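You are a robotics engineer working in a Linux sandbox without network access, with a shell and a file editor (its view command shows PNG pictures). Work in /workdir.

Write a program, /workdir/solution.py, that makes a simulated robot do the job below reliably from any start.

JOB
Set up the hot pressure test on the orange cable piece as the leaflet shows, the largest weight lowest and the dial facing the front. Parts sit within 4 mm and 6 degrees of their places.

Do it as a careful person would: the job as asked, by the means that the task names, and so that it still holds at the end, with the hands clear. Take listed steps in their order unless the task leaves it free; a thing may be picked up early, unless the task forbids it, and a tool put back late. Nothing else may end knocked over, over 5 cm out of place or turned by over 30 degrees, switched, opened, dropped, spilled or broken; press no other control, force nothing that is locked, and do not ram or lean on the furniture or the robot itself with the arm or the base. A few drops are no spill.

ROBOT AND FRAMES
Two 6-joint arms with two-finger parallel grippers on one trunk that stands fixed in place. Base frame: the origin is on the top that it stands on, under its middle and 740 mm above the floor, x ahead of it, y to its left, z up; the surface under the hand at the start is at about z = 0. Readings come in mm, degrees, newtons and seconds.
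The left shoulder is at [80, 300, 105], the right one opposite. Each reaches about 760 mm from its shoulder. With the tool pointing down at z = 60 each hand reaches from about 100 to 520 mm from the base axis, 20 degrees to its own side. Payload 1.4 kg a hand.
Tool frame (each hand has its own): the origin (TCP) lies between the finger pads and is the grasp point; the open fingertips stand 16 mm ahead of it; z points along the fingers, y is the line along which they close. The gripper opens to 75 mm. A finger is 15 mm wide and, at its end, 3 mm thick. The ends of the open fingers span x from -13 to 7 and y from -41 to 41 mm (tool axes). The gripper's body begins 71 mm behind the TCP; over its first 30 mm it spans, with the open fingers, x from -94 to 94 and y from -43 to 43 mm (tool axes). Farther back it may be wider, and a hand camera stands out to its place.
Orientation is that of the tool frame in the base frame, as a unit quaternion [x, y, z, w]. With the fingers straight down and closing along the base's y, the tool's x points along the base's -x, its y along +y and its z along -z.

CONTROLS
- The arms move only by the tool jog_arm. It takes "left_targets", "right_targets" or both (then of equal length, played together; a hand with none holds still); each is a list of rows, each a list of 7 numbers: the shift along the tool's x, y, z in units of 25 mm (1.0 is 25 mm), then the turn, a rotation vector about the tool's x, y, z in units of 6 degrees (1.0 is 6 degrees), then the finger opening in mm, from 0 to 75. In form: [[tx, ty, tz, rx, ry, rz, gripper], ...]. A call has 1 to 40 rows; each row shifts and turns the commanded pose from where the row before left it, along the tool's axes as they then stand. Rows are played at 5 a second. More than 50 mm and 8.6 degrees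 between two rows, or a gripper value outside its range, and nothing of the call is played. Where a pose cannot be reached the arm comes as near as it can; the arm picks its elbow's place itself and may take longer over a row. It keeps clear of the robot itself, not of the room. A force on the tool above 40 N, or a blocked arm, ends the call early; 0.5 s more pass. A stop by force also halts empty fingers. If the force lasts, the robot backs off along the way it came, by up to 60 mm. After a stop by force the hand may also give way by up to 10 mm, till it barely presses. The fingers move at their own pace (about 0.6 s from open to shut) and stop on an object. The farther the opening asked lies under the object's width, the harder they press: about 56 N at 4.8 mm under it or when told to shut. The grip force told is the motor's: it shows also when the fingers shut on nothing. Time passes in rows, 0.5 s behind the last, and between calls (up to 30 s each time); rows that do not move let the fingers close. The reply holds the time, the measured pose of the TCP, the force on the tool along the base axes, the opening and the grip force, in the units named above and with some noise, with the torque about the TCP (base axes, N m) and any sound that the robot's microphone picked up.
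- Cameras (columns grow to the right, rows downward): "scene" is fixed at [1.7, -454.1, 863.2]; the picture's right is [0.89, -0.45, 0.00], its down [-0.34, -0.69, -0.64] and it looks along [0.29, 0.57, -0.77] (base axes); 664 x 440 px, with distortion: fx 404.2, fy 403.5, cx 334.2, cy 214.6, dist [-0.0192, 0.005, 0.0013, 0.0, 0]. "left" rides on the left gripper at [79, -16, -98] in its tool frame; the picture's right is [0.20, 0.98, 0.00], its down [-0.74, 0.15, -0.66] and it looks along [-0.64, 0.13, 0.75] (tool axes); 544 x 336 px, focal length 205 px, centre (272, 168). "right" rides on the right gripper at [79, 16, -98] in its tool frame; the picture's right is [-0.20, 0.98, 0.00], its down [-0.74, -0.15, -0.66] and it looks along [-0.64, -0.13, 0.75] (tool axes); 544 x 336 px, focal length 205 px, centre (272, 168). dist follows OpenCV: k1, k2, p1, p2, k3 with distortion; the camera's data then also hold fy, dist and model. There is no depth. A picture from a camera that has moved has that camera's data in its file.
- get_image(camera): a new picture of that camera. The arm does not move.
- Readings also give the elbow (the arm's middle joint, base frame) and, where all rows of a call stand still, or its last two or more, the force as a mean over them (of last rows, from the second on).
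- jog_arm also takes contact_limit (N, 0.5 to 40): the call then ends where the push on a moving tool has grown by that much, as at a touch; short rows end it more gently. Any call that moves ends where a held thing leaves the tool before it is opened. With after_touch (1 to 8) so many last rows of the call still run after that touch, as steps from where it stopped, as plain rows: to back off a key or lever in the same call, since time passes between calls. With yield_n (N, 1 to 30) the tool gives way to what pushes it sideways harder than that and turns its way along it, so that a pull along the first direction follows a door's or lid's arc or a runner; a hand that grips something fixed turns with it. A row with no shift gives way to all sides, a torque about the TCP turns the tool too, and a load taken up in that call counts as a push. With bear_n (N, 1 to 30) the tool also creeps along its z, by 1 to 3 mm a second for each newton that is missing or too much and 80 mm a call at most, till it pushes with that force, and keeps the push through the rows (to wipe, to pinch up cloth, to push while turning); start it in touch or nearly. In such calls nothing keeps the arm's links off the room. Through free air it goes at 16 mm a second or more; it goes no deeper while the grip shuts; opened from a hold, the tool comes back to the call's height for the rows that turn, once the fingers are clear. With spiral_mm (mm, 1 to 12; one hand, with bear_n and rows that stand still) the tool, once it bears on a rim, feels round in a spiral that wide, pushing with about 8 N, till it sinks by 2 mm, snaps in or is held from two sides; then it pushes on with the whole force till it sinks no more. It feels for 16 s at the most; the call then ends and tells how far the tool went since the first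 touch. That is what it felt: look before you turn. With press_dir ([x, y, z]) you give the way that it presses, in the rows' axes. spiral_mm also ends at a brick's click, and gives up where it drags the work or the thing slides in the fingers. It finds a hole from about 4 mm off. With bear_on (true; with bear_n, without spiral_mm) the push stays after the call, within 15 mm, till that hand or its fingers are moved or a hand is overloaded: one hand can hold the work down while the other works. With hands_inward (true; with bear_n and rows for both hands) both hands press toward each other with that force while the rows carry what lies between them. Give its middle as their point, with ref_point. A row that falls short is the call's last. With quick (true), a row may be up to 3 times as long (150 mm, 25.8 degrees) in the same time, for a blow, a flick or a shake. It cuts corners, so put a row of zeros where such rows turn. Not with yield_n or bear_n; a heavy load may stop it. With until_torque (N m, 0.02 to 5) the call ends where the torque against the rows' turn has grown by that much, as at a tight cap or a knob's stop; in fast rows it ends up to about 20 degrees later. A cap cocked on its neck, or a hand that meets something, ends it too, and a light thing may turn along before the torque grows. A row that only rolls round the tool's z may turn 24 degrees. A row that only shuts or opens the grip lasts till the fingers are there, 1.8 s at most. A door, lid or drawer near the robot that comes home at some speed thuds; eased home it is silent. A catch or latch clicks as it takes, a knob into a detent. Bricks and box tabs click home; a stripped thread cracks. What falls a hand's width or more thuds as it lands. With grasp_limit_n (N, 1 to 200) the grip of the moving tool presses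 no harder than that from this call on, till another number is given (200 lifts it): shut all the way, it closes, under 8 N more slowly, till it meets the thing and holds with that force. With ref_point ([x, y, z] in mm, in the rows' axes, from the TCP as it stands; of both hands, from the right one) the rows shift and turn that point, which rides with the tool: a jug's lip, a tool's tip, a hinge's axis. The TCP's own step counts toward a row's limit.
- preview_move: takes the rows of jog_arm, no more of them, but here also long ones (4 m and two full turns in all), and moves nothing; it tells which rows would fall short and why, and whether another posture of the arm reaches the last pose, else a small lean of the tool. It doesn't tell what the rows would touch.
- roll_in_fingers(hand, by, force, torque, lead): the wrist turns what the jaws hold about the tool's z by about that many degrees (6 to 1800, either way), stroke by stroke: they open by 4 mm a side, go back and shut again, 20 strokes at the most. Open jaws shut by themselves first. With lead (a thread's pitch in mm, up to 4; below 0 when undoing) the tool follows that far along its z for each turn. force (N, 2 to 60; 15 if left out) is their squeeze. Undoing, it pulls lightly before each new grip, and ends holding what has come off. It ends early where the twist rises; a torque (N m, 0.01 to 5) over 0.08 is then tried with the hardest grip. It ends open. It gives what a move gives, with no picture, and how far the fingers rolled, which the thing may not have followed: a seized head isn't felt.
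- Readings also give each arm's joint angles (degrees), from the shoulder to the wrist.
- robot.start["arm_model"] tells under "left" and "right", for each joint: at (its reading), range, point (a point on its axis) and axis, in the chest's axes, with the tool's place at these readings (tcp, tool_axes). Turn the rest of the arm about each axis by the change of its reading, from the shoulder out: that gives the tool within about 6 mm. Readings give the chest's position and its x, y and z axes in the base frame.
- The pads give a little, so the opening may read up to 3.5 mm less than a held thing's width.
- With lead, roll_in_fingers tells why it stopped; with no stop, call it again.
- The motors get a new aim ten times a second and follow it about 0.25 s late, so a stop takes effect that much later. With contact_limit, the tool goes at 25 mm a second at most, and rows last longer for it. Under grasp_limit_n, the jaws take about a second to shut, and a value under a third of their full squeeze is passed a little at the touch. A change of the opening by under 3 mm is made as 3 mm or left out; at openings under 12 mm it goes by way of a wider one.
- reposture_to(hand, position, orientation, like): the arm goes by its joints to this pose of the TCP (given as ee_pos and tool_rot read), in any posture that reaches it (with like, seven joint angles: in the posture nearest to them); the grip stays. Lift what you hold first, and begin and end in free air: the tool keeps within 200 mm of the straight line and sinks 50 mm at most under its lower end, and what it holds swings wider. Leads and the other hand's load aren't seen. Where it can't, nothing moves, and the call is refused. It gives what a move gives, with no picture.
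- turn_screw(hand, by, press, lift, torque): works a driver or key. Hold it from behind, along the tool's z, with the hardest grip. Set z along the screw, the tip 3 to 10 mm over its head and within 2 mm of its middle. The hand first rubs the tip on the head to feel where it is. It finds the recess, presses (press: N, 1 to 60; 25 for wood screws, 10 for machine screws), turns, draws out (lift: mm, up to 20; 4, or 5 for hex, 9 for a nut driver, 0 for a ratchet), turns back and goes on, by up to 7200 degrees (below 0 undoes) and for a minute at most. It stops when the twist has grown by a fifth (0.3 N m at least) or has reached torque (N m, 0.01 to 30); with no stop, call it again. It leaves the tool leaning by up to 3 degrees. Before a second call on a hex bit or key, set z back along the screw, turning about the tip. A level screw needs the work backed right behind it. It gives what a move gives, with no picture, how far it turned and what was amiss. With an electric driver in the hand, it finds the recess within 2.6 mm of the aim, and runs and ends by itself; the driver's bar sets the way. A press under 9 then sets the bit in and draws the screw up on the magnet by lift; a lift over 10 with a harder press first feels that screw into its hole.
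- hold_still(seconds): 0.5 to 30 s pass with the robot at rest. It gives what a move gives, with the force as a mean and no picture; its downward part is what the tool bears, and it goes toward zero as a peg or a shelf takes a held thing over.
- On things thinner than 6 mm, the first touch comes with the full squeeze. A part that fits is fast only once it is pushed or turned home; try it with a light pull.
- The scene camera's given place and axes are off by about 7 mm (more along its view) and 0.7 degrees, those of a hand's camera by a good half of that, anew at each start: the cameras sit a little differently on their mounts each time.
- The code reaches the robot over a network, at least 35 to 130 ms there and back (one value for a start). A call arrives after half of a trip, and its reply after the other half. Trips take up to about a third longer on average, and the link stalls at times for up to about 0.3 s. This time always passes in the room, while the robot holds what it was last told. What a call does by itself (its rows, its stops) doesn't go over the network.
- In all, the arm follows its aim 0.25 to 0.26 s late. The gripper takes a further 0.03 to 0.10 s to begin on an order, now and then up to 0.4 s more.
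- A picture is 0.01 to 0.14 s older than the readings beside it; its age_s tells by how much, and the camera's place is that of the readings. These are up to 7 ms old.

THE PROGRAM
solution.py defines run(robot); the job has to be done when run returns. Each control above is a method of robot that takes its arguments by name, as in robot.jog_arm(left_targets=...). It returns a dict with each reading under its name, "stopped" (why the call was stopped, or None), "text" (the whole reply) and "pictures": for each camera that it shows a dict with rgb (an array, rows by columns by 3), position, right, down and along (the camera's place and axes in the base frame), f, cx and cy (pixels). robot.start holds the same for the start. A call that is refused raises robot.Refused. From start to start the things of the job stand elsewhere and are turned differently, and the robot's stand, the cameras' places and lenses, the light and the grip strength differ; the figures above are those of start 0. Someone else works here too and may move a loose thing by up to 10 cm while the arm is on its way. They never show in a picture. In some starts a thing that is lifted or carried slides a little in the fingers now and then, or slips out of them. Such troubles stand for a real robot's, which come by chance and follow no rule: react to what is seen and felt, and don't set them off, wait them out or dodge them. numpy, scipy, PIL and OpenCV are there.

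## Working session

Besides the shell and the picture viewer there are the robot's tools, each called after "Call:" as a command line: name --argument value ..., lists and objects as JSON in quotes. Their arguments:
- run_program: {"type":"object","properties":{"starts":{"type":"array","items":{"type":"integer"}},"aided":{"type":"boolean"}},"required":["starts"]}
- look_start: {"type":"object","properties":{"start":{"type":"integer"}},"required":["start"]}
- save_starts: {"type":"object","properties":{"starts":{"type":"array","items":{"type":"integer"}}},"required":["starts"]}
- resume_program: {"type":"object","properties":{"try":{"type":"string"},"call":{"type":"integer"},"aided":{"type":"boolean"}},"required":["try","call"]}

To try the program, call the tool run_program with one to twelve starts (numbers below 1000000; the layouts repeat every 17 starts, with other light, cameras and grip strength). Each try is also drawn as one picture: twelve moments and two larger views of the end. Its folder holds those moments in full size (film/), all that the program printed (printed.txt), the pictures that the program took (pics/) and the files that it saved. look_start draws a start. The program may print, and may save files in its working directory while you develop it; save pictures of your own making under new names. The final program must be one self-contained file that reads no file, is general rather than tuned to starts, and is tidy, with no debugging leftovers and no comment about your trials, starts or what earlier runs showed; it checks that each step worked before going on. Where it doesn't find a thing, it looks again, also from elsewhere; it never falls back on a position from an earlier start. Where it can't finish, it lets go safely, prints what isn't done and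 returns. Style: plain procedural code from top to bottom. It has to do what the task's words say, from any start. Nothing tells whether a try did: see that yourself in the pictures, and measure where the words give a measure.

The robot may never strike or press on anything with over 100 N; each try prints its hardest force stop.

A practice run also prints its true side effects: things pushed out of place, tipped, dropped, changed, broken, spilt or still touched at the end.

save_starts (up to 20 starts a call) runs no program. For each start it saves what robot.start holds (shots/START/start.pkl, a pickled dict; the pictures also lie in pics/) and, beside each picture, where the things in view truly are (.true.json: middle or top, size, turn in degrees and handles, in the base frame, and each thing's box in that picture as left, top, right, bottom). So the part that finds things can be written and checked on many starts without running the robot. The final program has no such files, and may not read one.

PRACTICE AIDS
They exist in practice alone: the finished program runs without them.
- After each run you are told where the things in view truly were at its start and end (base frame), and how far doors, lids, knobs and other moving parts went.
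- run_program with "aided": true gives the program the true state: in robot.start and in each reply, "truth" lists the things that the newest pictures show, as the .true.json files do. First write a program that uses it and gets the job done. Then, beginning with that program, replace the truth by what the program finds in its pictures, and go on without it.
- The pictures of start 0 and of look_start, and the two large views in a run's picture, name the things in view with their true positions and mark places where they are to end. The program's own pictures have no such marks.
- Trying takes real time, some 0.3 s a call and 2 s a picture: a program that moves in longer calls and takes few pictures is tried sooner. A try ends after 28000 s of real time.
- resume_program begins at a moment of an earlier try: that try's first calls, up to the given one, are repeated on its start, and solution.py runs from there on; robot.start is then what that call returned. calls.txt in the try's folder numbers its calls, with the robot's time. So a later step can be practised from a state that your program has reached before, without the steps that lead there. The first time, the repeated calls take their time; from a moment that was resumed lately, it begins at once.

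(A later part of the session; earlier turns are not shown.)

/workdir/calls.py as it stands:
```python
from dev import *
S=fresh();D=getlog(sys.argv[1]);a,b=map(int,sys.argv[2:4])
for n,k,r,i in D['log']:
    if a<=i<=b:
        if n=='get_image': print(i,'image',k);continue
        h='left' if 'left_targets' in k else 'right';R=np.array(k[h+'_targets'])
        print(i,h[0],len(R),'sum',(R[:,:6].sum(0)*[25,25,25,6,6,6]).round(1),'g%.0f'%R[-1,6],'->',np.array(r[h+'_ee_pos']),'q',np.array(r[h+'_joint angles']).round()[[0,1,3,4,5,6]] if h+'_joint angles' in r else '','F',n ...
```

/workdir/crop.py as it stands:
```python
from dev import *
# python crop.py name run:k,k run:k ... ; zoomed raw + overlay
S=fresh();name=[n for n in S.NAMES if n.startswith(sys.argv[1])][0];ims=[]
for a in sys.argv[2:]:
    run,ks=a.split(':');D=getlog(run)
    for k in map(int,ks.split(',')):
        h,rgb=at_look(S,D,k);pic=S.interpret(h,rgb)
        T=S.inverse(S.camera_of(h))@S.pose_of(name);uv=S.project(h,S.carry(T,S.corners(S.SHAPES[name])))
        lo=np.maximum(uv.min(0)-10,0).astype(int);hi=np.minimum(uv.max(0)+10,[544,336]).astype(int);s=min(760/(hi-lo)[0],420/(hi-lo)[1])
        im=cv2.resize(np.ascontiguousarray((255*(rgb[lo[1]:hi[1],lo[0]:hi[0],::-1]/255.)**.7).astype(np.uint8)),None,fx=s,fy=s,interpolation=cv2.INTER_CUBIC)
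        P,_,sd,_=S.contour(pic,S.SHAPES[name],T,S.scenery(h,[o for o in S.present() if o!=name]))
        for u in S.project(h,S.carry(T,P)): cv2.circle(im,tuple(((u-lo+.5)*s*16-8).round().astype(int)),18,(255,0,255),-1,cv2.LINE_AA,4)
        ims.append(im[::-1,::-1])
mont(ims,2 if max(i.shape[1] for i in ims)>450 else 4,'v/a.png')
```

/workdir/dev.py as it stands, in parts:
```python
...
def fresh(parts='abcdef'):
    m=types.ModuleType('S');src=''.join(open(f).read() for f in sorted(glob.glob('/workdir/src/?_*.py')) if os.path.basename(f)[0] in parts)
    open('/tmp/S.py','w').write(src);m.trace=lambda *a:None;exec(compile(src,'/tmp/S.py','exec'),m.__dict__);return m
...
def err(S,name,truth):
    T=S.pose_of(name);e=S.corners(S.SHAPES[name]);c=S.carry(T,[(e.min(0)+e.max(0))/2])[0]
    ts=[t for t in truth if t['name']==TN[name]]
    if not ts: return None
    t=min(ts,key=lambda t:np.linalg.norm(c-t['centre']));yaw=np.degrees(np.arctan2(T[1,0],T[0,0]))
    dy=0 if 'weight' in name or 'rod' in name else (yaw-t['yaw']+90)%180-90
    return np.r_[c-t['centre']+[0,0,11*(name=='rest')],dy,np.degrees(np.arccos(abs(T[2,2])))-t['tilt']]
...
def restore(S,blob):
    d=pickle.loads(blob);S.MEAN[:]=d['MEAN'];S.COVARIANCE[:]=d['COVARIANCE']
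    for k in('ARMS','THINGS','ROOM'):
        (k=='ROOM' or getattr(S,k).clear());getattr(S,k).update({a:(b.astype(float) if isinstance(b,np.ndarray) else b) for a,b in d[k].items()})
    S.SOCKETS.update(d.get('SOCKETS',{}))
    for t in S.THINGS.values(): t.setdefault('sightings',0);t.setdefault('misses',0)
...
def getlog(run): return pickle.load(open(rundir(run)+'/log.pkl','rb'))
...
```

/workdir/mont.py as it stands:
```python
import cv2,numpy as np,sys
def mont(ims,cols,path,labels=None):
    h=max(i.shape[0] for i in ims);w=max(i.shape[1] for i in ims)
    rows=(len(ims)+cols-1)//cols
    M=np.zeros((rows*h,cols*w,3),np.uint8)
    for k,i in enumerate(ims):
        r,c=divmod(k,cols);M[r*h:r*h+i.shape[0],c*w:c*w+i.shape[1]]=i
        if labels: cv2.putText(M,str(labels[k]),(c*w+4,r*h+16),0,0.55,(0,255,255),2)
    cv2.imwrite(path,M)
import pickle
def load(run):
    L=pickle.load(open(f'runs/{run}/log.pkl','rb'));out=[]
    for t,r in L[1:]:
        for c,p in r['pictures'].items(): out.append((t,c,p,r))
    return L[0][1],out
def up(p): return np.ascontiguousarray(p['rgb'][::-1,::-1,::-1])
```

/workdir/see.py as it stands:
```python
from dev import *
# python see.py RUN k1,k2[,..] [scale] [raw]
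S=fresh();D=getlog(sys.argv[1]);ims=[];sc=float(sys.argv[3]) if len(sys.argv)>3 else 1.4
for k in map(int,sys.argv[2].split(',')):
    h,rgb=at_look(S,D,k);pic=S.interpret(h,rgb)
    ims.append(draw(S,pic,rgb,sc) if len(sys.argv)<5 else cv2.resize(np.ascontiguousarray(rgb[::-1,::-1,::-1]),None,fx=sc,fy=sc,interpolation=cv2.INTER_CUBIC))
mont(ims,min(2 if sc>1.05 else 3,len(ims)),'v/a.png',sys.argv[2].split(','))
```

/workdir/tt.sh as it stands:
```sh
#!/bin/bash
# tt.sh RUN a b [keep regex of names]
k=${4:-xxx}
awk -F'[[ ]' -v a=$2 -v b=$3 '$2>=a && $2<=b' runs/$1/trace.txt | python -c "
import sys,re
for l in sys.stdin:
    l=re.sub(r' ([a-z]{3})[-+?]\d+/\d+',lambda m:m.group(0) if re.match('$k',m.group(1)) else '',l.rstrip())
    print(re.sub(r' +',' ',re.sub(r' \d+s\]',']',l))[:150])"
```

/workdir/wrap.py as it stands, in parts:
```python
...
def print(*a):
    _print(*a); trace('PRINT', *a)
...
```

Call:
run_program --starts '[51,52,53,54,55,56,57,58,59,60,61,62]' --aided true

```text
start 51: the program ran to its end; ended at 735 s after 382 calls; force stops 0; side effects: none; picture: runs/020_start51/film.png
truly, at the start (base frame, mm): guide rod middle [388.0, 454.0, 83.0], turned -104.0 degrees; guide rod middle [376.0, 406.0, 83.0], turned -104.0 degrees; cable test piece middle [412.0, -302.0, 31.0], turned -7.0 degrees; load yoke middle [469.0, 67.0, 37.0], turned 174.0 degrees; large ring weight middle [165.0, -126.0, 6.0], turned -69.0 degrees; medium ring weight middle [286.0, -73.0, 5.0], turned -113.0 degrees; small ring weight middle [140.0, -208.0, 4.0], turned -76.0 degrees; gauge bridge middle [153.0, 290.0, 11.0], turned -78.0 degrees; dent gauge middle [394.0, 265.0, 10.0], turned -35.0 degrees; drilled plywood holder middle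 [373.0, 396.0, 24.0], turned -104.0 degrees; plywood yoke rest middle [423.0, -215.0, 17.0], turned -97.0 degrees; pressure rig base middle [300.0, 80.0, 22.0], turned -90.0 degrees; leaflet middle [669.0, 93.0, 133.0], turned -92.0 degrees
truly, at the end (base frame, mm): guide rod middle [300.0, 135.0, 91.0], turned -162.0 degrees; guide rod middle [300.0, 25.0, 91.0], turned 60.0 degrees; cable test piece middle [299.0, 80.0, 46.0], turned 0.0 degrees; load yoke middle [299.0, 80.0, 94.0], turned -90.0 degrees; large ring weight middle [300.0, 80.0, 86.0], turned -82.0 degrees; medium ring weight middle [299.0, 80.0, 97.0], turned -144.0 degrees; small ring weight middle [298.0, 80.0, 106.0], turned -22.0 degrees; gauge bridge middle [300.0, 80.0, 160.0], turned 90.0 degrees; dent gauge middle [300.0, 80.0, 185.0], turned -89.0 degrees; drilled plywood holder middle [373.0, 396.0, 24.0], turned -104.0 degrees; plywood yoke rest middle [423.0, -216.0, 17.0], turned -97.0 degrees; pressure rig base middle [300.0, 80.0, 22.0], turned -90.0 degrees
The left arm stopped: injected
The left arm stopped: injected
The left arm stopped: injected
The yoke slipped out of the fingers.
The medium weight did not go in.
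The right arm stopped: injected
The small weight slipped out of the fingers.
The left arm stopped: injected
The bridge slipped out of the fingers.
The left arm stopped: out of reach
The left arm stopped: injected
The gauge slipped out of the fingers.
The test is set up.

start 52: the program ran to its end; ended at 826 s after 449 calls; force stops 0; side effects: none; picture: runs/020_start52/film.png
truly, at the start (base frame, mm): guide rod middle [411.0, 359.0, 83.0], turned -71.0 degrees; guide rod middle [428.0, 312.0, 83.0], turned -71.0 degrees; cable test piece middle [458.0, -264.0, 31.0], turned 20.0 degrees; load yoke middle [229.0, -48.0, 35.0], turned -11.0 degrees; large ring weight middle [255.0, -177.0, 6.0], turned 53.0 degrees; medium ring weight middle [221.0, -92.0, 5.0], turned -113.0 degrees; small ring weight middle [279.0, -266.0, 4.0], turned -80.0 degrees; gauge bridge middle [427.0, 22.0, 11.0], turned 49.0 degrees; dent gauge middle [231.0, 293.0, 10.0], turned 146.0 degrees; drilled plywood holder middle [431.0, 303.0, 24.0], turned -71.0 degrees; plywood yoke rest middle [428.0, -181.0, 17.0], turned -70.0 degrees; leaflet middle [628.0, 184.0, 133.0], turned -88.0 degrees; pressure rig base middle [300.0, 80.0, 22.0], turned -90.0 degrees
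truly, at the end (base frame, mm): guide rod middle [300.0, 25.0, 91.0], turned -148.0 degrees; guide rod middle [300.0, 135.0, 91.0], turned -88.0 degrees; cable test piece middle [298.0, 80.0, 46.0], turned 0.0 degrees; load yoke middle [300.0, 80.0, 94.0], turned -90.0 degrees; large ring weight middle [300.0, 80.0, 86.0], turned 49.0 degrees; medium ring weight middle [301.0, 80.0, 97.0], turned -105.0 degrees; small ring weight middle [300.0, 79.0, 106.0], turned -7.0 degrees; gauge bridge middle [300.0, 80.0, 160.0], turned 90.0 degrees; dent gauge middle [300.0, 80.0, 185.0], turned -91.0 degrees; drilled plywood holder middle [421.0, 299.0, 24.0], turned -65.0 degrees; plywood yoke rest middle [429.0, -180.0, 17.0], turned -71.0 degrees; pressure rig base middle [300.0, 80.0, 22.0], turned -90.0 degrees
The left arm stopped: injected
The right arm stopped: injected
The cable slipped out of the fingers.
The yoke did not go in.
The left arm stopped: injected
The large weight slipped out of the fingers.
The left arm stopped: stopped in row 5 (left hand): the held thing left the tool; the commanded pose is now the measured one
The medium weight slipped out of the fingers.
The left arm stopped: injected
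The bridge slipped out of the fingers.
The bridge did not go in.
The left arm stopped: injected
The gauge slipped out of the fingers.
Not done: outer rod not in place.

start 53: the program ran to its end; ended at 912 s after 477 calls; force stops 0; side effects: none; picture: runs/020_start53/film.png
truly, at the start (base frame, mm): guide rod middle [422.0, 333.0, 83.0], turned -66.0 degrees; guide rod middle [442.0, 287.0, 83.0], turned -66.0 degrees; cable test piece middle [379.0, -313.0, 31.0], turned 0.0 degrees; load yoke middle [163.0, 10.0, 37.0], turned 103.0 degrees; large ring weight middle [289.0, -199.0, 6.0], turned -79.0 degrees; medium ring weight middle [179.0, 19.0, 5.0], turned -120.0 degrees; small ring weight middle [214.0, -145.0, 4.0], turned -98.0 degrees; gauge bridge middle [197.0, 205.0, 11.0], turned 79.0 degrees; dent gauge middle [469.0, 23.0, 10.0], turned 142.0 degrees; drilled plywood holder middle [446.0, 278.0, 24.0], turned -66.0 degrees; plywood yoke rest middle [379.0, -225.0, 17.0], turned -90.0 degrees; pressure rig base middle [300.0, 80.0, 22.0], turned -90.0 degrees; leaflet middle [661.0, 123.0, 133.0], turned -91.0 degrees
truly, at the end (base frame, mm): guide rod middle [300.0, 25.0, 91.0], turned -60.0 degrees; guide rod middle [300.0, 135.0, 91.0], turned -94.0 degrees; cable test piece middle [301.0, 80.0, 46.0], turned 0.0 degrees; load yoke middle [301.0, 80.0, 94.0], turned 90.0 degrees; large ring weight middle [301.0, 80.0, 86.0], turned 16.0 degrees; medium ring weight middle [301.0, 81.0, 97.0], turned -137.0 degrees; small ring weight middle [301.0, 81.0, 106.0], turned -128.0 degrees; gauge bridge middle [300.0, 80.0, 160.0], turned 90.0 degrees; dent gauge middle [299.0, 80.0, 185.0], turned -90.0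 degrees; plywood yoke rest middle [379.0, -226.0, 17.0], turned -90.0 degrees; drilled plywood holder middle [446.0, 278.0, 24.0], turned -66.0 degrees; pressure rig base middle [300.0, 80.0, 22.0], turned -90.0 degrees
The left arm stopped: injected
The outer rod did not go in.
The left arm stopped: injected
The inner rod did not go in.
The inner rod did not go in.
The right arm stopped: injected
The cable slipped out of the fingers.
The right arm stopped: injected
The large weight slipped out of the fingers.
The large weight did not go in.
The large weight did not go in.
The left arm stopped: injected
The medium weight slipped out of the fingers.
The left arm stopped: injected
The small weight slipped out of the fingers.
The right arm stopped: injected
The bridge slipped out of the fingers.
The test is set up.

start 54: the program ran to its end; ended at 1482 s after 732 calls; force stops 0; side effects: none; picture: runs/020_start54/film.png
truly, at the start (base frame, mm): guide rod middle [408.0, 367.0, 83.0], turned -99.0 degrees; guide rod middle [400.0, 317.0, 83.0], turned -99.0 degrees; cable test piece middle [442.0, -343.0, 31.0], turned 6.0 degrees; load yoke middle [199.0, -310.0, 37.0], turned -89.0 degrees; large ring weight middle [333.0, -258.0, 6.0], turned -80.0 degrees; medium ring weight middle [404.0, -69.0, 5.0], turned -153.0 degrees; small ring weight middle [256.0, -198.0, 4.0], turned -99.0 degrees; gauge bridge middle [265.0, 325.0, 11.0], turned 22.0 degrees; dent gauge middle [463.0, 57.0, 10.0], turned 34.0 degrees; drilled plywood holder middle [398.0, 308.0, 24.0], turned -99.0 degrees; plywood yoke rest middle [433.0, -256.0, 17.0], turned -84.0 degrees; pressure rig base middle [300.0, 30.0, 22.0], turned -90.0 degrees; leaflet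 middle [610.0, 13.0, 133.0], turned -89.0 degrees
truly, at the end (base frame, mm): guide rod middle [300.0, 85.0, 91.0], turned -1.0 degrees; guide rod middle [300.0, -25.0, 91.0], turned -166.0 degrees; cable test piece middle [299.0, 30.0, 46.0], turned 0.0 degrees; load yoke middle [299.0, 30.0, 94.0], turned 90.0 degrees; large ring weight middle [299.0, 30.0, 86.0], turned 74.0 degrees; medium ring weight middle [300.0, 30.0, 97.0], turned -86.0 degrees; small ring weight middle [299.0, 30.0, 106.0], turned 19.0 degrees; gauge bridge middle [299.0, 30.0, 160.0], turned -90.0 degrees; dent gauge middle [298.0, 30.0, 185.0], turned -90.0 degrees; drilled plywood holder middle [400.0, 307.0, 24.0], turned -100.0 degrees; plywood yoke rest middle [432.0, -255.0, 17.0], turned -84.0 degrees; pressure rig base middle [300.0, 30.0, 22.0], turned -90.0 degrees
The left arm stopped: injected
The left arm stopped: injected
The outer rod slipped out of the fingers.
The left arm stopped: stopped in row 4 (left hand): the held thing left the tool; the commanded pose is now the measured one
The outer rod slipped out of the fingers.
The outer rod did not go in.
The outer rod did not go in.
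The outer rod did not go in.
The right arm stopped: injected
The cable slipped out of the fingers.
The right arm stopped: injected
The yoke slipped out of the fingers.
The right arm stopped: out of reach
The right arm stopped: injected
The medium weight slipped out of the fingers.
The left arm stopped: injected
The bridge slipped out of the fingers.
The test is set up.

start 55: the program ran to its end; ended at 1261 s after 573 calls; force stops 0; side effects: none; picture: runs/020_start55/film.png
truly, at the start (base frame, mm): guide rod middle [695.0, -137.0, 83.0], turned -166.0 degrees; guide rod middle [647.0, -149.0, 83.0], turned -166.0 degrees; cable test piece middle [133.0, -101.0, 31.0], turned -103.0 degrees; load yoke middle [77.0, 81.0, 37.0], turned 171.0 degrees; large ring weight middle [247.0, 19.0, 6.0], turned -155.0 degrees; medium ring weight middle [342.0, 58.0, 5.0], turned 139.0 degrees; small ring weight middle [146.0, 135.0, 4.0], turned -174.0 degrees; gauge bridge middle [621.0, 105.0, 11.0], turned -73.0 degrees; dent gauge middle [418.0, -156.0, 10.0], turned -59.0 degrees; leaflet middle [366.0, -373.0, 133.0], turned -176.0 degrees; plywood yoke rest middle [219.0, -121.0, 17.0], turned 167.0 degrees; pressure rig base middle [480.0, 0.0, 22.0], turned 180.0 degrees; drilled plywood holder middle [637.0, -151.0, 24.0], turned -166.0 degrees
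truly, at the end (base frame, mm): guide rod middle [535.0, 0.0, 91.0], turned -118.0 degrees; guide rod middle [426.0, 0.0, 91.0], turned -149.0 degrees; cable test piece middle [480.0, 0.0, 46.0], turned 90.0 degrees; load yoke middle [481.0, 0.0, 94.0], turned -180.0 degrees; large ring weight middle [481.0, 0.0, 86.0], turned -21.0 degrees; medium ring weight middle [341.0, 61.0, 21.0], turned -138.0 degrees; small ring weight middle [146.0, 135.0, 4.0], turned -174.0 degrees; gauge bridge middle [621.0, 105.0, 11.0], turned -73.0 degrees; dent gauge middle [418.0, -156.0, 10.0], turned -59.0 degrees; leaflet middle [366.0, -373.0, 133.0], turned -176.0 degrees; pressure rig base middle [480.0, 0.0, 22.0], turned 180.0 degrees; plywood yoke rest middle [219.0, -121.0, 17.0], turned 167.0 degrees; drilled plywood holder middle [609.0, -159.0, 24.0], turned -166.0 degrees
The right arm stopped: injected
The left arm stopped: injected
The yoke slipped out of the fingers.
The yoke did not go in.
The left arm stopped: injected
The medium weight slipped out of the fingers.
Not done: medium weight, small weight, bridge, gauge not in place.

start 56: the program ran to its end; ended at 872 s after 458 calls; force stops 0; side effects: none; picture: runs/020_start56/film.png
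truly, at the start (base frame, mm): guide rod middle [351.0, 41.0, 83.0], turned -127.0 degrees; guide rod middle [321.0, 1.0, 83.0], turned -127.0 degrees; cable test piece middle [315.0, -559.0, 31.0], turned 8.0 degrees; load yoke middle [129.0, -678.0, 12.0], turned -154.0 degrees; large ring weight middle [150.0, -474.0, 6.0], turned 42.0 degrees; medium ring weight middle [140.0, -387.0, 5.0], turned -76.0 degrees; small ring weight middle [153.0, -577.0, 4.0], turned -100.0 degrees; gauge bridge middle [-22.0, -159.0, 11.0], turned -83.0 degrees; dent gauge middle [345.0, -205.0, 10.0], turned 154.0 degrees; leaflet middle [537.0, -282.0, 133.0], turned -98.0 degrees; plywood yoke rest middle [302.0, -472.0, 17.0], turned -82.0 degrees; pressure rig base middle [200.0, -220.0, 22.0], turned -90.0 degrees; drilled plywood holder middle [315.0, -7.0, 24.0], turned -127.0 degrees
truly, at the end (base frame, mm): guide rod middle [200.0, -165.0, 91.0], turned -166.0 degrees; guide rod middle [200.0, -275.0, 91.0], turned 149.0 degrees; cable test piece middle [199.0, -220.0, 46.0], turned 0.0 degrees; load yoke middle [200.0, -220.0, 94.0], turned -90.0 degrees; large ring weight middle [200.0, -221.0, 86.0], turned -139.0 degrees; medium ring weight middle [200.0, -221.0, 97.0], turned -49.0 degrees; small ring weight middle [200.0, -220.0, 106.0], turned -51.0 degrees; gauge bridge middle [199.0, -220.0, 160.0], turned -90.0 degrees; dent gauge middle [198.0, -220.0, 185.0], turned -92.0 degrees; plywood yoke rest middle [302.0, -472.0, 17.0], turned -82.0 degrees; pressure rig base middle [200.0, -220.0, 22.0], turned -90.0 degrees; leaflet middle [537.0, -282.0, 133.0], turned -98.0 degrees
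The right arm stopped: out of reach
The right arm stopped: injected
The medium weight slipped out of the fingers.
The right arm stopped: injected
The small weight slipped out of the fingers.
The right arm stopped: injected
The bridge slipped out of the fingers.
The right arm stopped: injected
The gauge slipped out of the fingers.
The test is set up.

start 57: the program ran to its end; ended at 1553 s after 637 calls; force stops 0; side effects: none; picture: runs/020_start57/film.png
truly, at the start (base frame, mm): guide rod middle [268.0, 423.0, 83.0], turned -80.0 degrees; guide rod middle [277.0, 374.0, 83.0], turned -80.0 degrees; cable test piece middle [379.0, -252.0, 31.0], turned -26.0 degrees; load yoke middle [508.0, -136.0, 40.0], turned 112.0 degrees; large ring weight middle [215.0, -200.0, 6.0], turned -105.0 degrees; medium ring weight middle [156.0, -53.0, 5.0], turned -65.0 degrees; small ring weight middle [283.0, -186.0, 4.0], turned -107.0 degrees; gauge bridge middle [378.0, 466.0, 11.0], turned 96.0 degrees; dent gauge middle [183.0, 66.0, 10.0], turned 90.0 degrees; plywood yoke rest middle [418.0, -174.0, 17.0], turned -116.0 degrees; drilled plywood holder middle [279.0, 364.0, 24.0], turned -80.0 degrees; pressure rig base middle [300.0, 80.0, 22.0], turned -90.0 degrees
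truly, at the end (base frame, mm): guide rod middle [300.0, 25.0, 91.0], turned 150.0 degrees; guide rod middle [300.0, 135.0, 91.0], turned -121.0 degrees; cable test piece middle [298.0, 80.0, 46.0], turned 0.0 degrees; load yoke middle [300.0, 80.0, 94.0], turned 90.0 degrees; large ring weight middle [299.0, 80.0, 86.0], turned -98.0 degrees; medium ring weight middle [300.0, 81.0, 97.0], turned -80.0 degrees; small ring weight middle [299.0, 80.0, 106.0], turned -77.0 degrees; gauge bridge middle [300.0, 80.0, 160.0], turned -90.0 degrees; dent gauge middle [204.0, 26.0, 20.0], turned 120.0 degrees; drilled plywood holder middle [278.0, 364.0, 24.0], turned -80.0 degrees; plywood yoke rest middle [400.0, -180.0, 17.0], turned -110.0 degrees; pressure rig base middle [300.0, 80.0, 22.0], turned -90.0 degrees
The left arm stopped: injected
The left arm stopped: injected
The inner rod did not go in.
The right arm stopped: injected
The yoke slipped out of the fingers.
The right arm stopped: injected
The small weight slipped out of the fingers.
The left arm stopped: injected
The bridge slipped out of the fingers.
The left arm stopped: injected
The gauge slipped out of the fingers.
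Not done: bridge, gauge not in place.

start 58: the program ran to its end; ended at 933 s after 507 calls; force stops 0; side effects: none; picture: runs/020_start58/film.png
truly, at the start (base frame, mm): guide rod middle [427.0, 356.0, 83.0], turned -103.0 degrees; guide rod middle [416.0, 307.0, 83.0], turned -103.0 degrees; cable test piece middle [433.0, -282.0, 31.0], turned 10.0 degrees; load yoke middle [299.0, -87.0, 37.0], turned -69.0 degrees; large ring weight middle [167.0, -188.0, 6.0], turned -101.0 degrees; medium ring weight middle [218.0, -61.0, 5.0], turned -62.0 degrees; small ring weight middle [300.0, -306.0, 4.0], turned 179.0 degrees; gauge bridge middle [146.0, 68.0, 11.0], turned 73.0 degrees; dent gauge middle [466.0, 105.0, 10.0], turned -153.0 degrees; drilled plywood holder middle [414.0, 297.0, 24.0], turned -103.0 degrees; plywood yoke rest middle [418.0, -196.0, 17.0], turned -80.0 degrees; pressure rig base middle [300.0, 80.0, 22.0], turned -90.0 degrees; leaflet middle [657.0, 63.0, 133.0], turned -96.0 degrees
truly, at the end (base frame, mm): guide rod middle [300.0, 135.0, 91.0], turned -131.0 degrees; guide rod middle [300.0, 25.0, 91.0], turned -151.0 degrees; cable test piece middle [301.0, 80.0, 46.0], turned 180.0 degrees; load yoke middle [299.0, 80.0, 94.0], turned -90.0 degrees; large ring weight middle [299.0, 80.0, 86.0], turned -77.0 degrees; medium ring weight middle [299.0, 80.0, 97.0], turned -95.0 degrees; small ring weight middle [299.0, 79.0, 106.0], turned 145.0 degrees; gauge bridge middle [300.0, 80.0, 160.0], turned 90.0 degrees; dent gauge middle [300.0, 80.0, 185.0], turned -90.0 degrees; drilled plywood holder middle [420.0, 299.0, 24.0], turned -106.0 degrees; plywood yoke rest middle [417.0, -196.0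, 17.0], turned -79.0 degrees; pressure rig base middle [300.0, 80.0, 22.0], turned -90.0 degrees
The left arm stopped: injected
The right arm stopped: injected
The cable slipped out of the fingers.
The right arm stopped: injected
The yoke slipped out of the fingers.
The left arm stopped: out of reach
The left arm stopped: injected
The medium weight slipped out of the fingers.
The right arm stopped: injected
The small weight slipped out of the fingers.
The right arm stopped: injected
The bridge slipped out of the fingers.
The gauge did not go in.
The test is set up.

start 59: the program ran to its end; ended at 392 s after 139 calls; force stops 0; side effects: none; picture: runs/020_start59/film.png
truly, at the start (base frame, mm): guide rod middle [384.0, 388.0, 83.0], turned -96.0 degrees; guide rod middle [379.0, 338.0, 83.0], turned -96.0 degrees; cable test piece middle [411.0, -268.0, 31.0], turned 0.0 degrees; load yoke middle [405.0, 131.0, 37.0], turned 66.0 degrees; large ring weight middle [220.0, -166.0, 6.0], turned -24.0 degrees; medium ring weight middle [161.0, 24.0, 5.0], turned -96.0 degrees; small ring weight middle [286.0, -256.0, 4.0], turned -63.0 degrees; gauge bridge middle [125.0, 137.0, 11.0], turned -2.0 degrees; dent gauge middle [238.0, 392.0, 10.0], turned 170.0 degrees; drilled plywood holder middle [378.0, 328.0, 24.0], turned -96.0 degrees; plywood yoke rest middle [411.0, -180.0, 17.0], turned -90.0 degrees; pressure rig base middle [300.0, 80.0, 22.0], turned -90.0 degrees; leaflet middle [629.0, 63.0, 133.0], turned -88.0 degrees
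truly, at the end (base frame, mm): guide rod middle [384.0, 388.0, 83.0], turned -96.0 degrees; guide rod middle [205.0, 30.0, 6.0], turned 168.0 degrees; cable test piece middle [411.0, -268.0, 31.0], turned 0.0 degrees; load yoke middle [405.0, 131.0, 37.0], turned 66.0 degrees; large ring weight middle [220.0, -166.0, 6.0], turned -24.0 degrees; medium ring weight middle [161.0, 23.0, 5.0], turned -96.0 degrees; small ring weight middle [286.0, -256.0, 4.0], turned -63.0 degrees; gauge bridge middle [125.0, 137.0, 11.0], turned -2.0 degrees; dent gauge middle [238.0, 392.0, 10.0], turned 170.0 degrees; drilled plywood holder middle [378.0, 328.0, 24.0], turned -96.0 degrees; plywood yoke rest middle [411.0, -180.0, 17.0], turned -90.0 degrees; pressure rig base middle [300.0, 80.0, 22.0], turned -90.0 degrees
The left arm stopped: injected
The left arm stopped: stopped in row 32 (left hand): the held thing left the tool; the commanded pose is now the measured one
The inner rod slipped out of the fingers.
The right arm has met something.
Not done: outer rod, inner rod, cable, yoke, large weight, medium weight, small weight, bridge, gauge not in place.

start 60: the program ran to its end; ended at 917 s after 493 calls; force stops 0; side effects: none; picture: runs/020_start60/film.png
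truly, at the start (base frame, mm): guide rod middle [475.0, 226.0, 83.0], turned -110.0 degrees; guide rod middle [458.0, 179.0, 83.0], turned -110.0 degrees; cable test piece middle [402.0, -371.0, 31.0], turned -5.0 degrees; load yoke middle [138.0, 22.0, 37.0], turned -122.0 degrees; large ring weight middle [180.0, -256.0, 6.0], turned -139.0 degrees; medium ring weight middle [199.0, -159.0, 5.0], turned -85.0 degrees; small ring weight middle [301.0, -282.0, 4.0], turned -104.0 degrees; gauge bridge middle [305.0, 155.0, 11.0], turned 60.0 degrees; dent gauge middle [167.0, 126.0, 10.0], turned -99.0 degrees; plywood yoke rest middle [410.0, -283.0, 17.0], turned -95.0 degrees; drilled plywood holder middle [455.0, 170.0, 24.0], turned -110.0 degrees; pressure rig base middle [300.0, -20.0, 22.0], turned -90.0 degrees; leaflet middle [659.0, -1.0, 133.0], turned -91.0 degrees
truly, at the end (base frame, mm): guide rod middle [300.0, 35.0, 91.0], turned -166.0 degrees; guide rod middle [300.0, -75.0, 91.0], turned -165.0 degrees; cable test piece middle [300.0, -20.0, 46.0], turned 0.0 degrees; load yoke middle [299.0, -20.0, 94.0], turned 90.0 degrees; large ring weight middle [300.0, -20.0, 86.0], turned -51.0 degrees; medium ring weight middle [299.0, -20.0, 97.0], turned -100.0 degrees; small ring weight middle [298.0, -20.0, 106.0], turned -51.0 degrees; gauge bridge middle [300.0, -20.0, 160.0], turned 90.0 degrees; dent gauge middle [300.0, -20.0, 185.0], turned -92.0 degrees; plywood yoke rest middle [410.0, -284.0, 17.0], turned -95.0 degrees; drilled plywood holder middle [451.0, 170.0, 24.0], turned -108.0 degrees; pressure rig base middle [300.0, -20.0, 22.0], turned -90.0 degrees
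The left arm stopped: injected
The outer rod slipped out of the fingers.
The outer rod did not go in.
The outer rod did not go in.
The right arm stopped: injected
The cable slipped out of the fingers.
The right arm stopped: injected
The yoke slipped out of the fingers.
The right arm stopped: injected
The large weight slipped out of the fingers.
The right arm stopped: out of reach
The left arm stopped: injected
The gauge slipped out of the fingers.
The test is set up.

start 61: the program ran to its end; ended at 702 s after 375 calls; force stops 0; side effects: none; picture: runs/020_start61/film.png
truly, at the start (base frame, mm): guide rod middle [264.0, 509.0, 83.0], turned -61.0 degrees; guide rod middle [288.0, 465.0, 83.0], turned -61.0 degrees; cable test piece middle [469.0, -196.0, 31.0], turned 12.0 degrees; load yoke middle [449.0, 198.0, 37.0], turned 153.0 degrees; large ring weight middle [186.0, 12.0, 6.0], turned -106.0 degrees; medium ring weight middle [301.0, -28.0, 5.0], turned 52.0 degrees; small ring weight middle [273.0, -210.0, 4.0], turned -55.0 degrees; dent gauge middle [545.0, 396.0, 10.0], turned -105.0 degrees; pressure rig base middle [300.0, 180.0, 22.0], turned -90.0 degrees; drilled plywood holder middle [293.0, 457.0, 24.0], turned -61.0 degrees; plywood yoke rest middle [450.0, -110.0, 17.0], turned -78.0 degrees; leaflet middle [675.0, 112.0, 133.0], turned -93.0 degrees
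truly, at the end (base frame, mm): guide rod middle [300.0, 235.0, 91.0], turned -120.0 degrees; guide rod middle [300.0, 125.0, 91.0], turned -151.0 degrees; cable test piece middle [300.0, 180.0, 46.0], turned -180.0 degrees; load yoke middle [300.0, 179.0, 94.0], turned 90.0 degrees; large ring weight middle [300.0, 179.0, 86.0], turned -119.0 degrees; medium ring weight middle [300.0, 180.0, 97.0], turned -31.0 degrees; small ring weight middle [299.0, 180.0, 106.0], turned -6.0 degrees; gauge bridge middle [300.0, 180.0, 160.0], turned 90.0 degrees; dent gauge middle [299.0, 179.0, 185.0], turned -88.0 degrees; drilled plywood holder middle [293.0, 457.0, 24.0], turned -61.0 degrees; pressure rig base middle [300.0, 180.0, 22.0], turned -90.0 degrees; plywood yoke rest middle [450.0, -110.0, 17.0], turned -78.0 degrees
The left arm stopped: injected
The left arm has met something.
The inner rod did not go in.
The inner rod did not go in.
The inner rod did not go in.
The left arm stopped: injected
The large weight slipped out of the fingers.
The left arm stopped: injected
The gauge slipped out of the fingers.
Not done: bridge not in place.

start 62: the program ran to its end; ended at 1067 s after 505 calls; force stops 0; side effects: none; picture: runs/020_start62/film.png
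truly, at the start (base frame, mm): guide rod middle [299.0, 375.0, 83.0], turned -54.0 degrees; guide rod middle [329.0, 335.0, 83.0], turned -54.0 degrees; cable test piece middle [329.0, -361.0, 31.0], turned -13.0 degrees; load yoke middle [338.0, -194.0, 49.0], turned 151.0 degrees; large ring weight middle [140.0, -189.0, 6.0], turned -80.0 degrees; medium ring weight middle [216.0, -145.0, 5.0], turned 149.0 degrees; small ring weight middle [194.0, -338.0, 4.0], turned -71.0 degrees; gauge bridge middle [72.0, 158.0, 11.0], turned -1.0 degrees; dent gauge middle [402.0, 20.0, 10.0], turned 80.0 degrees; drilled plywood holder middle [335.0, 327.0, 24.0], turned -54.0 degrees; plywood yoke rest middle [348.0, -275.0, 17.0], turned -103.0 degrees; leaflet middle [610.0, 99.0, 133.0], turned -92.0 degrees; pressure rig base middle [250.0, 30.0, 22.0], turned -90.0 degrees
truly, at the end (base frame, mm): guide rod middle [249.0, -25.0, 91.0], turned -61.0 degrees; guide rod middle [250.0, 85.0, 91.0], turned -104.0 degrees; cable test piece middle [250.0, 30.0, 46.0], turned 0.0 degrees; load yoke middle [249.0, 30.0, 94.0], turned 90.0 degrees; large ring weight middle [249.0, 30.0, 86.0], turned 70.0 degrees; medium ring weight middle [248.0, 30.0, 97.0], turned -175.0 degrees; small ring weight middle [248.0, 30.0, 106.0], turned 46.0 degrees; gauge bridge middle [249.0, 30.0, 160.0], turned 89.0 degrees; dent gauge middle [249.0, 30.0, 185.0], turned -90.0 degrees; drilled plywood holder middle [335.0, 327.0, 24.0], turned -54.0 degrees; plywood yoke rest middle [348.0, -275.0, 17.0], turned -103.0 degrees; pressure rig base middle [250.0, 30.0, 22.0], turned -90.0 degrees
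The inner rod did not go in.
The inner rod did not go in.
The right arm stopped: injected
The yoke slipped out of the fingers.
The left arm stopped: injected
The medium weight slipped out of the fingers.
The right arm stopped: injected
The bridge slipped out of the fingers.
The right arm stopped: injected
The gauge slipped out of the fingers.
The test is set up.
```

```bash
cd /workdir; ./tt.sh 020_start59 25 139 'inn' | grep -v "^\[[0-9]*\] look [0-9]* [lr]$" | head -50; echo; ./tt.sh 020_start57 0 999 'gau' | grep -A22 "INJECT gauge"
```

```text
[25] look 12 l inn+86/93
[25] pick inner rod off [-0.9 -0.8 -0.2 -0.3 0.2 0.1] to go [ 0.3 -1.4 -1.5 -0.3 0.2 -0.2]
[27] gap 10.9 12
[29] look 13 l inn+80/65
[29] insert inner rod merit 26.72 [0. 0.]
[29] INJECT inner rod 75
[30] still held 6.7
[30] PRINT The left arm stopped: injected
[31] insert inner rod merit 26.63 [0. 0.]
[32] PRINT The left arm stopped: stopped in row 32 (left hand): the held thing left the tool; the commanded pose is now the measured one
[33] PRINT The inner rod slipped out of the fingers.
[36] look 14 l inn-1/48
[38] look 15 l inn+97/120
[38] direct inner rod 158 84.96
[38] plan inner rod right 12 base lean 40.43
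[42] strayed bridge [18. 0. 0.] 53.94 24.08 0.86
[42] strayed medium weight [0. 0. 0.] 36.3 -22.76 0.99
[42] strayed inner rod [ 0. 0. -18.] 46.39 24.0 0.89
[42] look 16 r inn+89/97
[42] pick inner rod off [ 6.4 9.7 -0.5 0. 0. 0.4] to go [ 18.9 55.4 -63.2 -0.7 -0.3 0.2]
[44] PRINT The right arm has met something.
[45] direct inner rod 159 82.86
[45] plan inner rod right 12 base lean 30.44
[47] strayed inner rod [ 0. 0. 135.] 77.16 51.88 0.82
[47] look 17 r inn+82/170
[47] pick inner rod off [ -28. -136.7 -1.2 151.5 -31.4 91.1] to go [ 32.8 107.1 -78.8 151.6 -31.3 91.4]
[48] direct inner rod 159 82.79
[48] plan inner rod left 12 base lean 29.92
[52] strayed medium weight [0. 0. 0.] 22.55 3.59 0.98
[52] strayed inner rod [ 0. 0. 135.] 81.09 32.55 0.99
[52] look 18 l inn+99/150
[52] pick inner rod off [ 21.6 125.1 0.4 -16.9 3.2 178.4] to go [ -32.1 -122.4 -64. -16.4 2.8 178.9]
[53] direct inner rod 158 81.05
[53] plan inner rod right 12 base lean 30.16
[56] strayed inner rod [ 0. 0. 153.] 52.93 36.59 0.73
[56] look 19 r inn+73/172
[56] pick inner rod off [ -30. -144.8 -0.3 -146.7 32.7 -97.5] to go [ 35.8 95.9 -78.2 -146.2 33.1 -97.8]
[65] strayed outer rod [ 0. 0. 153.] 30.22 15.93 0.83
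[68] strayed outer rod [ 0. 0. 153.] 41.13 25.52 0.9
[72] strayed outer rod [ 0. 0. 18.] 17.12 1.59 0.61
[74] strayed outer rod [ 0. 0. -18.] 29.97 9.35 0.93
[119] strayed outer rod [ 0. 0. 135.] 48.09 39.05 0.76
[121] strayed outer rod [ 0. 0. 135.] 53.35 28.39 0.99
[139] PRINT Not done: outer rod, inner rod, cable, yoke, large weight, medium weight, small weight, bridge, gauge not in place.
[139] end

[343] INJECT gauge 110
[344] PRINT The left arm stopped: injected
[345] PRINT The gauge slipped out of the fingers.
[348] look 95 l gau-31/168
[352] look 96 r gau-34/109
[354] look 97 r gau-48/124
[356] look 98 r gau-24/117
[358] look 99 r gau-38/125
[360] look 100 r gau-27/145
[362] look 101 r
[364] look 102 r
[367] look 103 l
[369] look 104 l
[371] look 105 r gau-23/148
[373] look 106 l
[375] look 107 l
[377] look 108 r
[379] strayed outer rod [0. 0. 6.] 21.74 15.59 0.9
[379] look 109 r gau-29/141
[381] look 110 r gau-38/119
[383] look 111 r gau-27/119
[385] look 112 r gau-20/127
[387] look 113 r gau-47/127
```

```bash
cd /workdir; export OMP_NUM_THREADS=1; python crop.py inn 020_start59:15,16,17,18,19; cp v/a.png v/b.png; python see.py 020_start57 95,97,98,109 1.4; python calls.py 020_start59 42 45
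```

```text
42 image {'camera': 'right'}
43 r 10 sum [-4.8 -6.8 65.9  1.1  0.8 -0.1] g32 -> [202.   -5.3  19.8] q [ 61.  -4. 140.   7.  80. -15.] F [-1. -3.  0.] 32.5
44 r 4 sum [ 0.9  0.2 19.9  0.1 -0.   0.1] g32 -> [202.8  -0.   15.3] q [ 62.  -3. 140.   6.  80. -15.] F [ -4. -14.  16.] 32.3
45 r 10 sum [ 10.2   5.7 -85.7  -0.3  -0.1   0.3] g32 -> [188.2 -48.8  64.7] q [ 59. -21. 141.  22.  79. -17.] F [ 0.  1. -0.] 32.5
```

View /workdir/v/b.png

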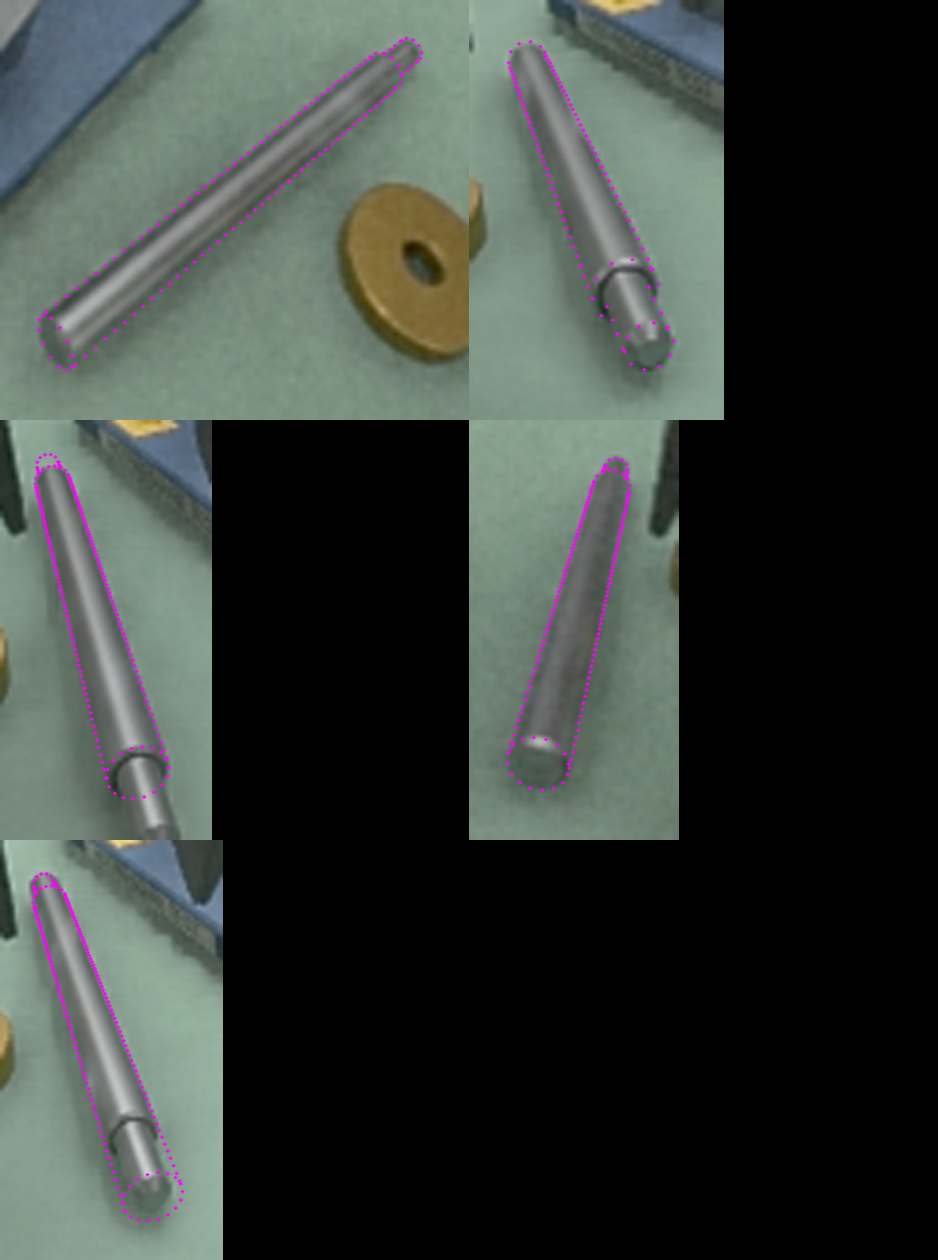

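View /workdir/v/a.png

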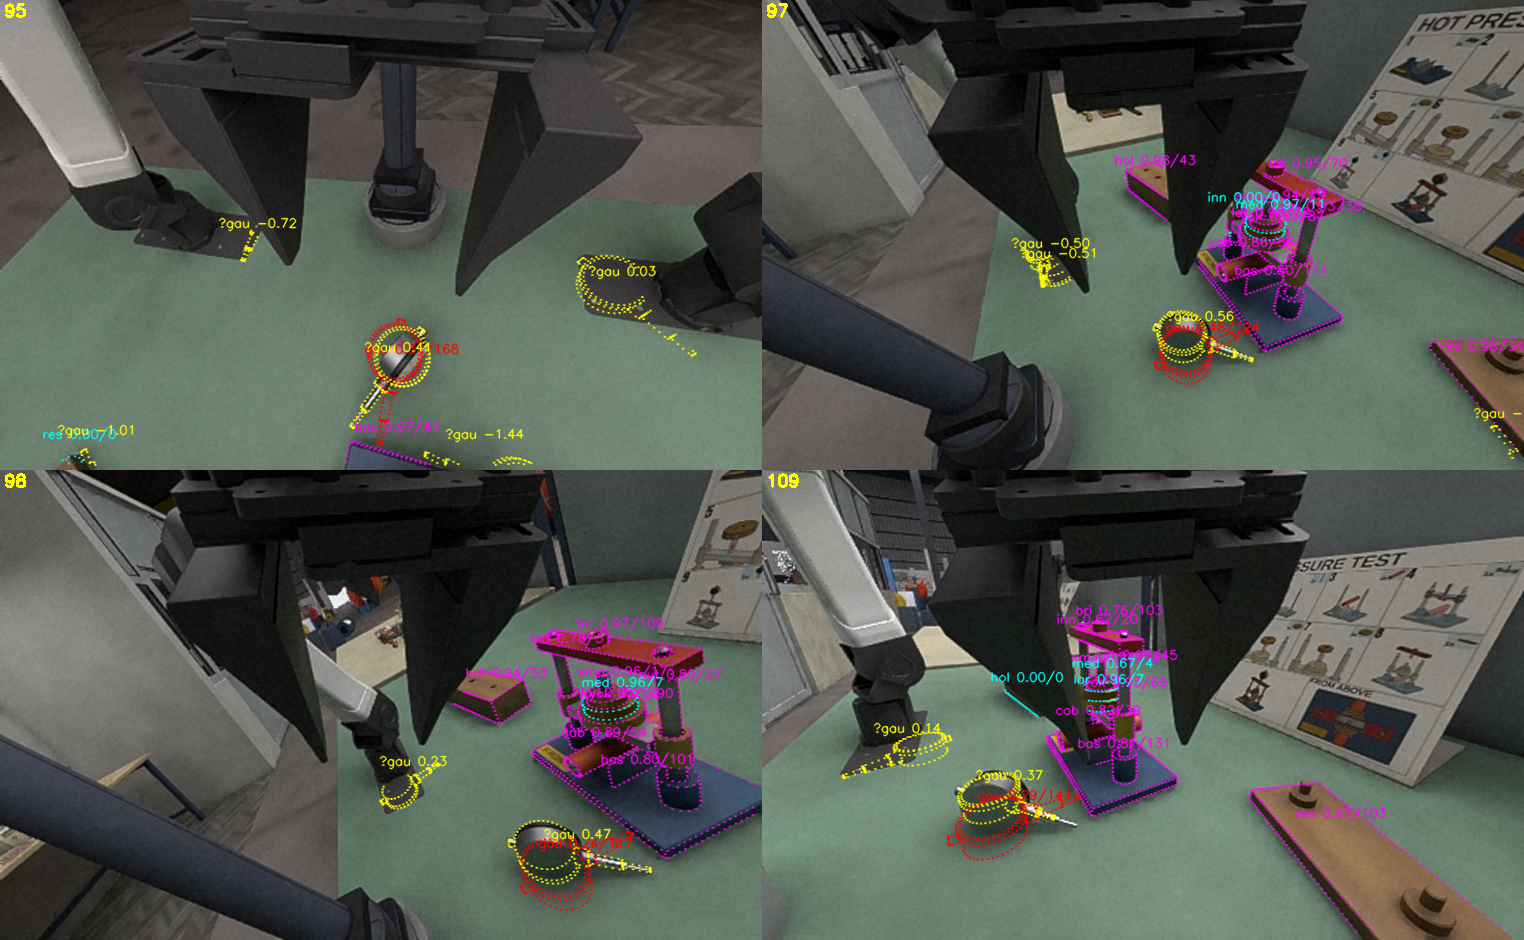

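```bash
cd /workdir; export OMP_NUM_THREADS=1; cat > er.py <<'E'
from dev import *
# er.py RUN k0 k1 names : estimate - truth after each look
S=fresh();D=getlog(sys.argv[1]);names=[n for n in S.NAMES if n[:3] in sys.argv[4].split(',')]
for k in range(int(sys.argv[2]),int(sys.argv[3])+1):
    n,h,_=D['states'][k];r=D['start'] if n==0 else [l for l in D['log'] if l[3]==n][0][2]
    restore(S,zlib.decompress(D['states'][k+1][2]) if k+1<len(D['states']) else D['final'])
    print(k,h[0],*['%s%s'%(m[:3],str(e[:3].round(1)).replace('  ',' ')) for m in names if m in S.THINGS and (e:=err(S,m,r['truth'])) is not None])
E
python er.py 020_start59 0 18 bas,med,bri,inn,sma; ./tt.sh 020_start62 0 999 'inn|bas' | grep -B22 -A3 "inner rod did not go" | grep -v "^.* look [0-9]* [lr]$" | head -60
```

```text
0 l inn[12.7 4. -0.6]
1 r inn[12.7 4. -0.6]
2 l inn[10.9 0. -0.6]
3 r inn[10.9 0. -0.6]
4 r bri[-4.6 7.5 0. ] med[-2.2 6.8 -0.3] inn[10.9 0. -0.6]
5 l bas[-0.1 5.9 1.1] bri[-3.5 5.3 0. ] med[-1.1 4.7 -0.4] sma[ 0.4 -0.5 -0. ] inn[-0.3 6.6 -0.7]
6 l bri[-3.5 5.3 0. ] med[-1.1 4.7 -0.4] sma[ 0.4 -0.5 -0. ] inn[-0.3 6.6 -0.7]
7 r bri[-3.5 5.3 0. ] med[-1.1 4.7 -0.4] sma[ 0.4 -0.5 -0. ] inn[-0.3 6.6 -0.7]
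8 l bas[0.7 5.6 1.1] bri[-2.8 5.1 0. ] med[-0.4 4.4 -0.4] sma[ 1. -0.8 -0. ] inn[ 0.3 6.4 -0.7]
9 l bas[1. 3.3 1.1] bri[-0.6 3.2 -0.1] med[ 0.4 2.1 -0.4] sma[ 2.1 -0.2 -0. ] inn[ 0.6 4. -0.7]
10 l bas[0.5 3.7 1.2] bri[-1.1 3.3 -0.1] med[ 0.2 2.2 -0.4] sma[ 2.9 -0.4 0. ] inn[ 0.  4.6 -0.7]
11 l bas[0.6 3.5 1.2] bri[-1.1 3. -0.1] med[ 0.3 2. -0.4] sma[ 3. -0.1 0. ] inn[-0.5 4.3 -0.7]
12 l bas[0.6 3.5 1.2] bri[-1.  3. -0.1] med[ 0.3 2. -0.4] sma[ 3.1 -0.1 0. ] inn[-2.9 5.6 49.6]
13 l bas[0.6 3.3 1.2] bri[-0.9 2.9 -0.1] med[ 0.3 1.9 -0.4] sma[ 3. -0.1 0. ] inn[ -21.1 -287. -126. ]
14 l bas[0.6 3.3 1.3] bri[-0.7 2.8 -0.2] med[ 0.3 2.9 -0.4] sma[3.2 0.2 0. ] inn[151.9 21.  0. ]
15 l bas[0.7 3.1 1.3] bri[-0.6 2.7 -0.2] med[ 0.3 2.7 -0.5] sma[ 2.8 -0.  0.1] inn[ 1.1 2.1 -0.6]
16 r bas[0.2 1.9 1.2] bri[3.9 9.3 0.6] med[ 6.2 9.7 -0.6] sma[ 1.6 -0.2 0. ] inn[ 8. 11.7 -1.2]
17 r bas[0.4 1.8 1.1] bri[3.5 8.3 0.7] med[ 5.6 8. -0.5] sma[ 1.7 -0.1 0. ] inn[10.7 25. -1.7]
18 l bas[0.9 1.8 1.1] bri[1.5 4. 1.1] med[-0.7 1.4 -0.9] sma[ 0.9 -0.9 0.1] inn[ 0.3 0.4 -1.6]
[44] look 17 l bas+95/149
[44] over [0.5 1.5 7.8 0.6 0.3 0.1]
[48] lag [ 1.1 -2.6 2.8] [ 1.7 -2. -0.5]
[49] lag [ 1.1 -3.1 1.8] [ 0.7 -2.6 0.1]
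[50] look 18 l bas+81/198
[50] down [ 1.8 -2.3 0.2 -0.4 -0.1 -0. ] [ 0.7 -2.6 0.1]
[54] look 19 l bas+91/132
[54] seated? outer rod [ 2.1 -2.6 -2.2 -0.7 -0.1 -0. ]
[54] seated? outer rod [ 2.1 -2.6 -2.2 -0.7 -0.1 -0. ]
[54] direct inner rod 148 113.96
[54] plan inner rod left 12 base lean 20.06
[57] look 20 l inn+71/79
[57] pick inner rod off [ 0.2 -0.3 -0.2 0. -0. -0. ] to go [ 24.4 1.9 -69.2 0.4 0.1 -0.1]
[62] look 21 l inn+77/87
[62] pick inner rod off [ 0.4 -0.5 -0.3 0. 0. -0.1] to go [-0.2 0.1 -0.3 0.2 0.2 -0. ]
[63] gap 10.9 12
[65] strayed inner rod [ 0. 0. 36.] 19.51 8.28 0.84
[65] look 22 l inn+84/48
[65] insert inner rod merit 26.74 [0. 0.]
[67] slid 37.0 0.84 0.52
[67] look 23 l bas+75/235 inn+96/63
[67] over [ 6.8 17.1 -14.9 3.1 -0.8 1.2]
[67] PRINT The inner rod did not go in.
[69] look 24 l bas+78/210 inn+93/66
[69] insert inner rod merit 26.98 [ 1.4 -0.5]
[71] look 25 l bas+73/212 inn+94/68
[72] watch [ 73.2 -103.4 321.3] [ 0.6 0.7 -0.4]
[73] look 26 r bas+79/211 inn+98/20
[73] over [-4. -1.6 26.1 -1.3 -0.8 -0.4]
[79] look 27 r bas+79/212 inn+97/26
[80] look 28 l bas+77/232 inn+92/69
[80] over [-2.9 -0.2 9. -0. 0.6 -0.2]
[85] lag [ 1. -2.2 15.3] [-0.3 -0.4 8.7]
[85] PRINT The inner rod did not go in.
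[87] look 29 l bas+82/219 inn+93/66
[87] insert inner rod merit 26.97 [-1.3 -0.6]
[90] look 30 l bas+80/211 inn+94/67
```

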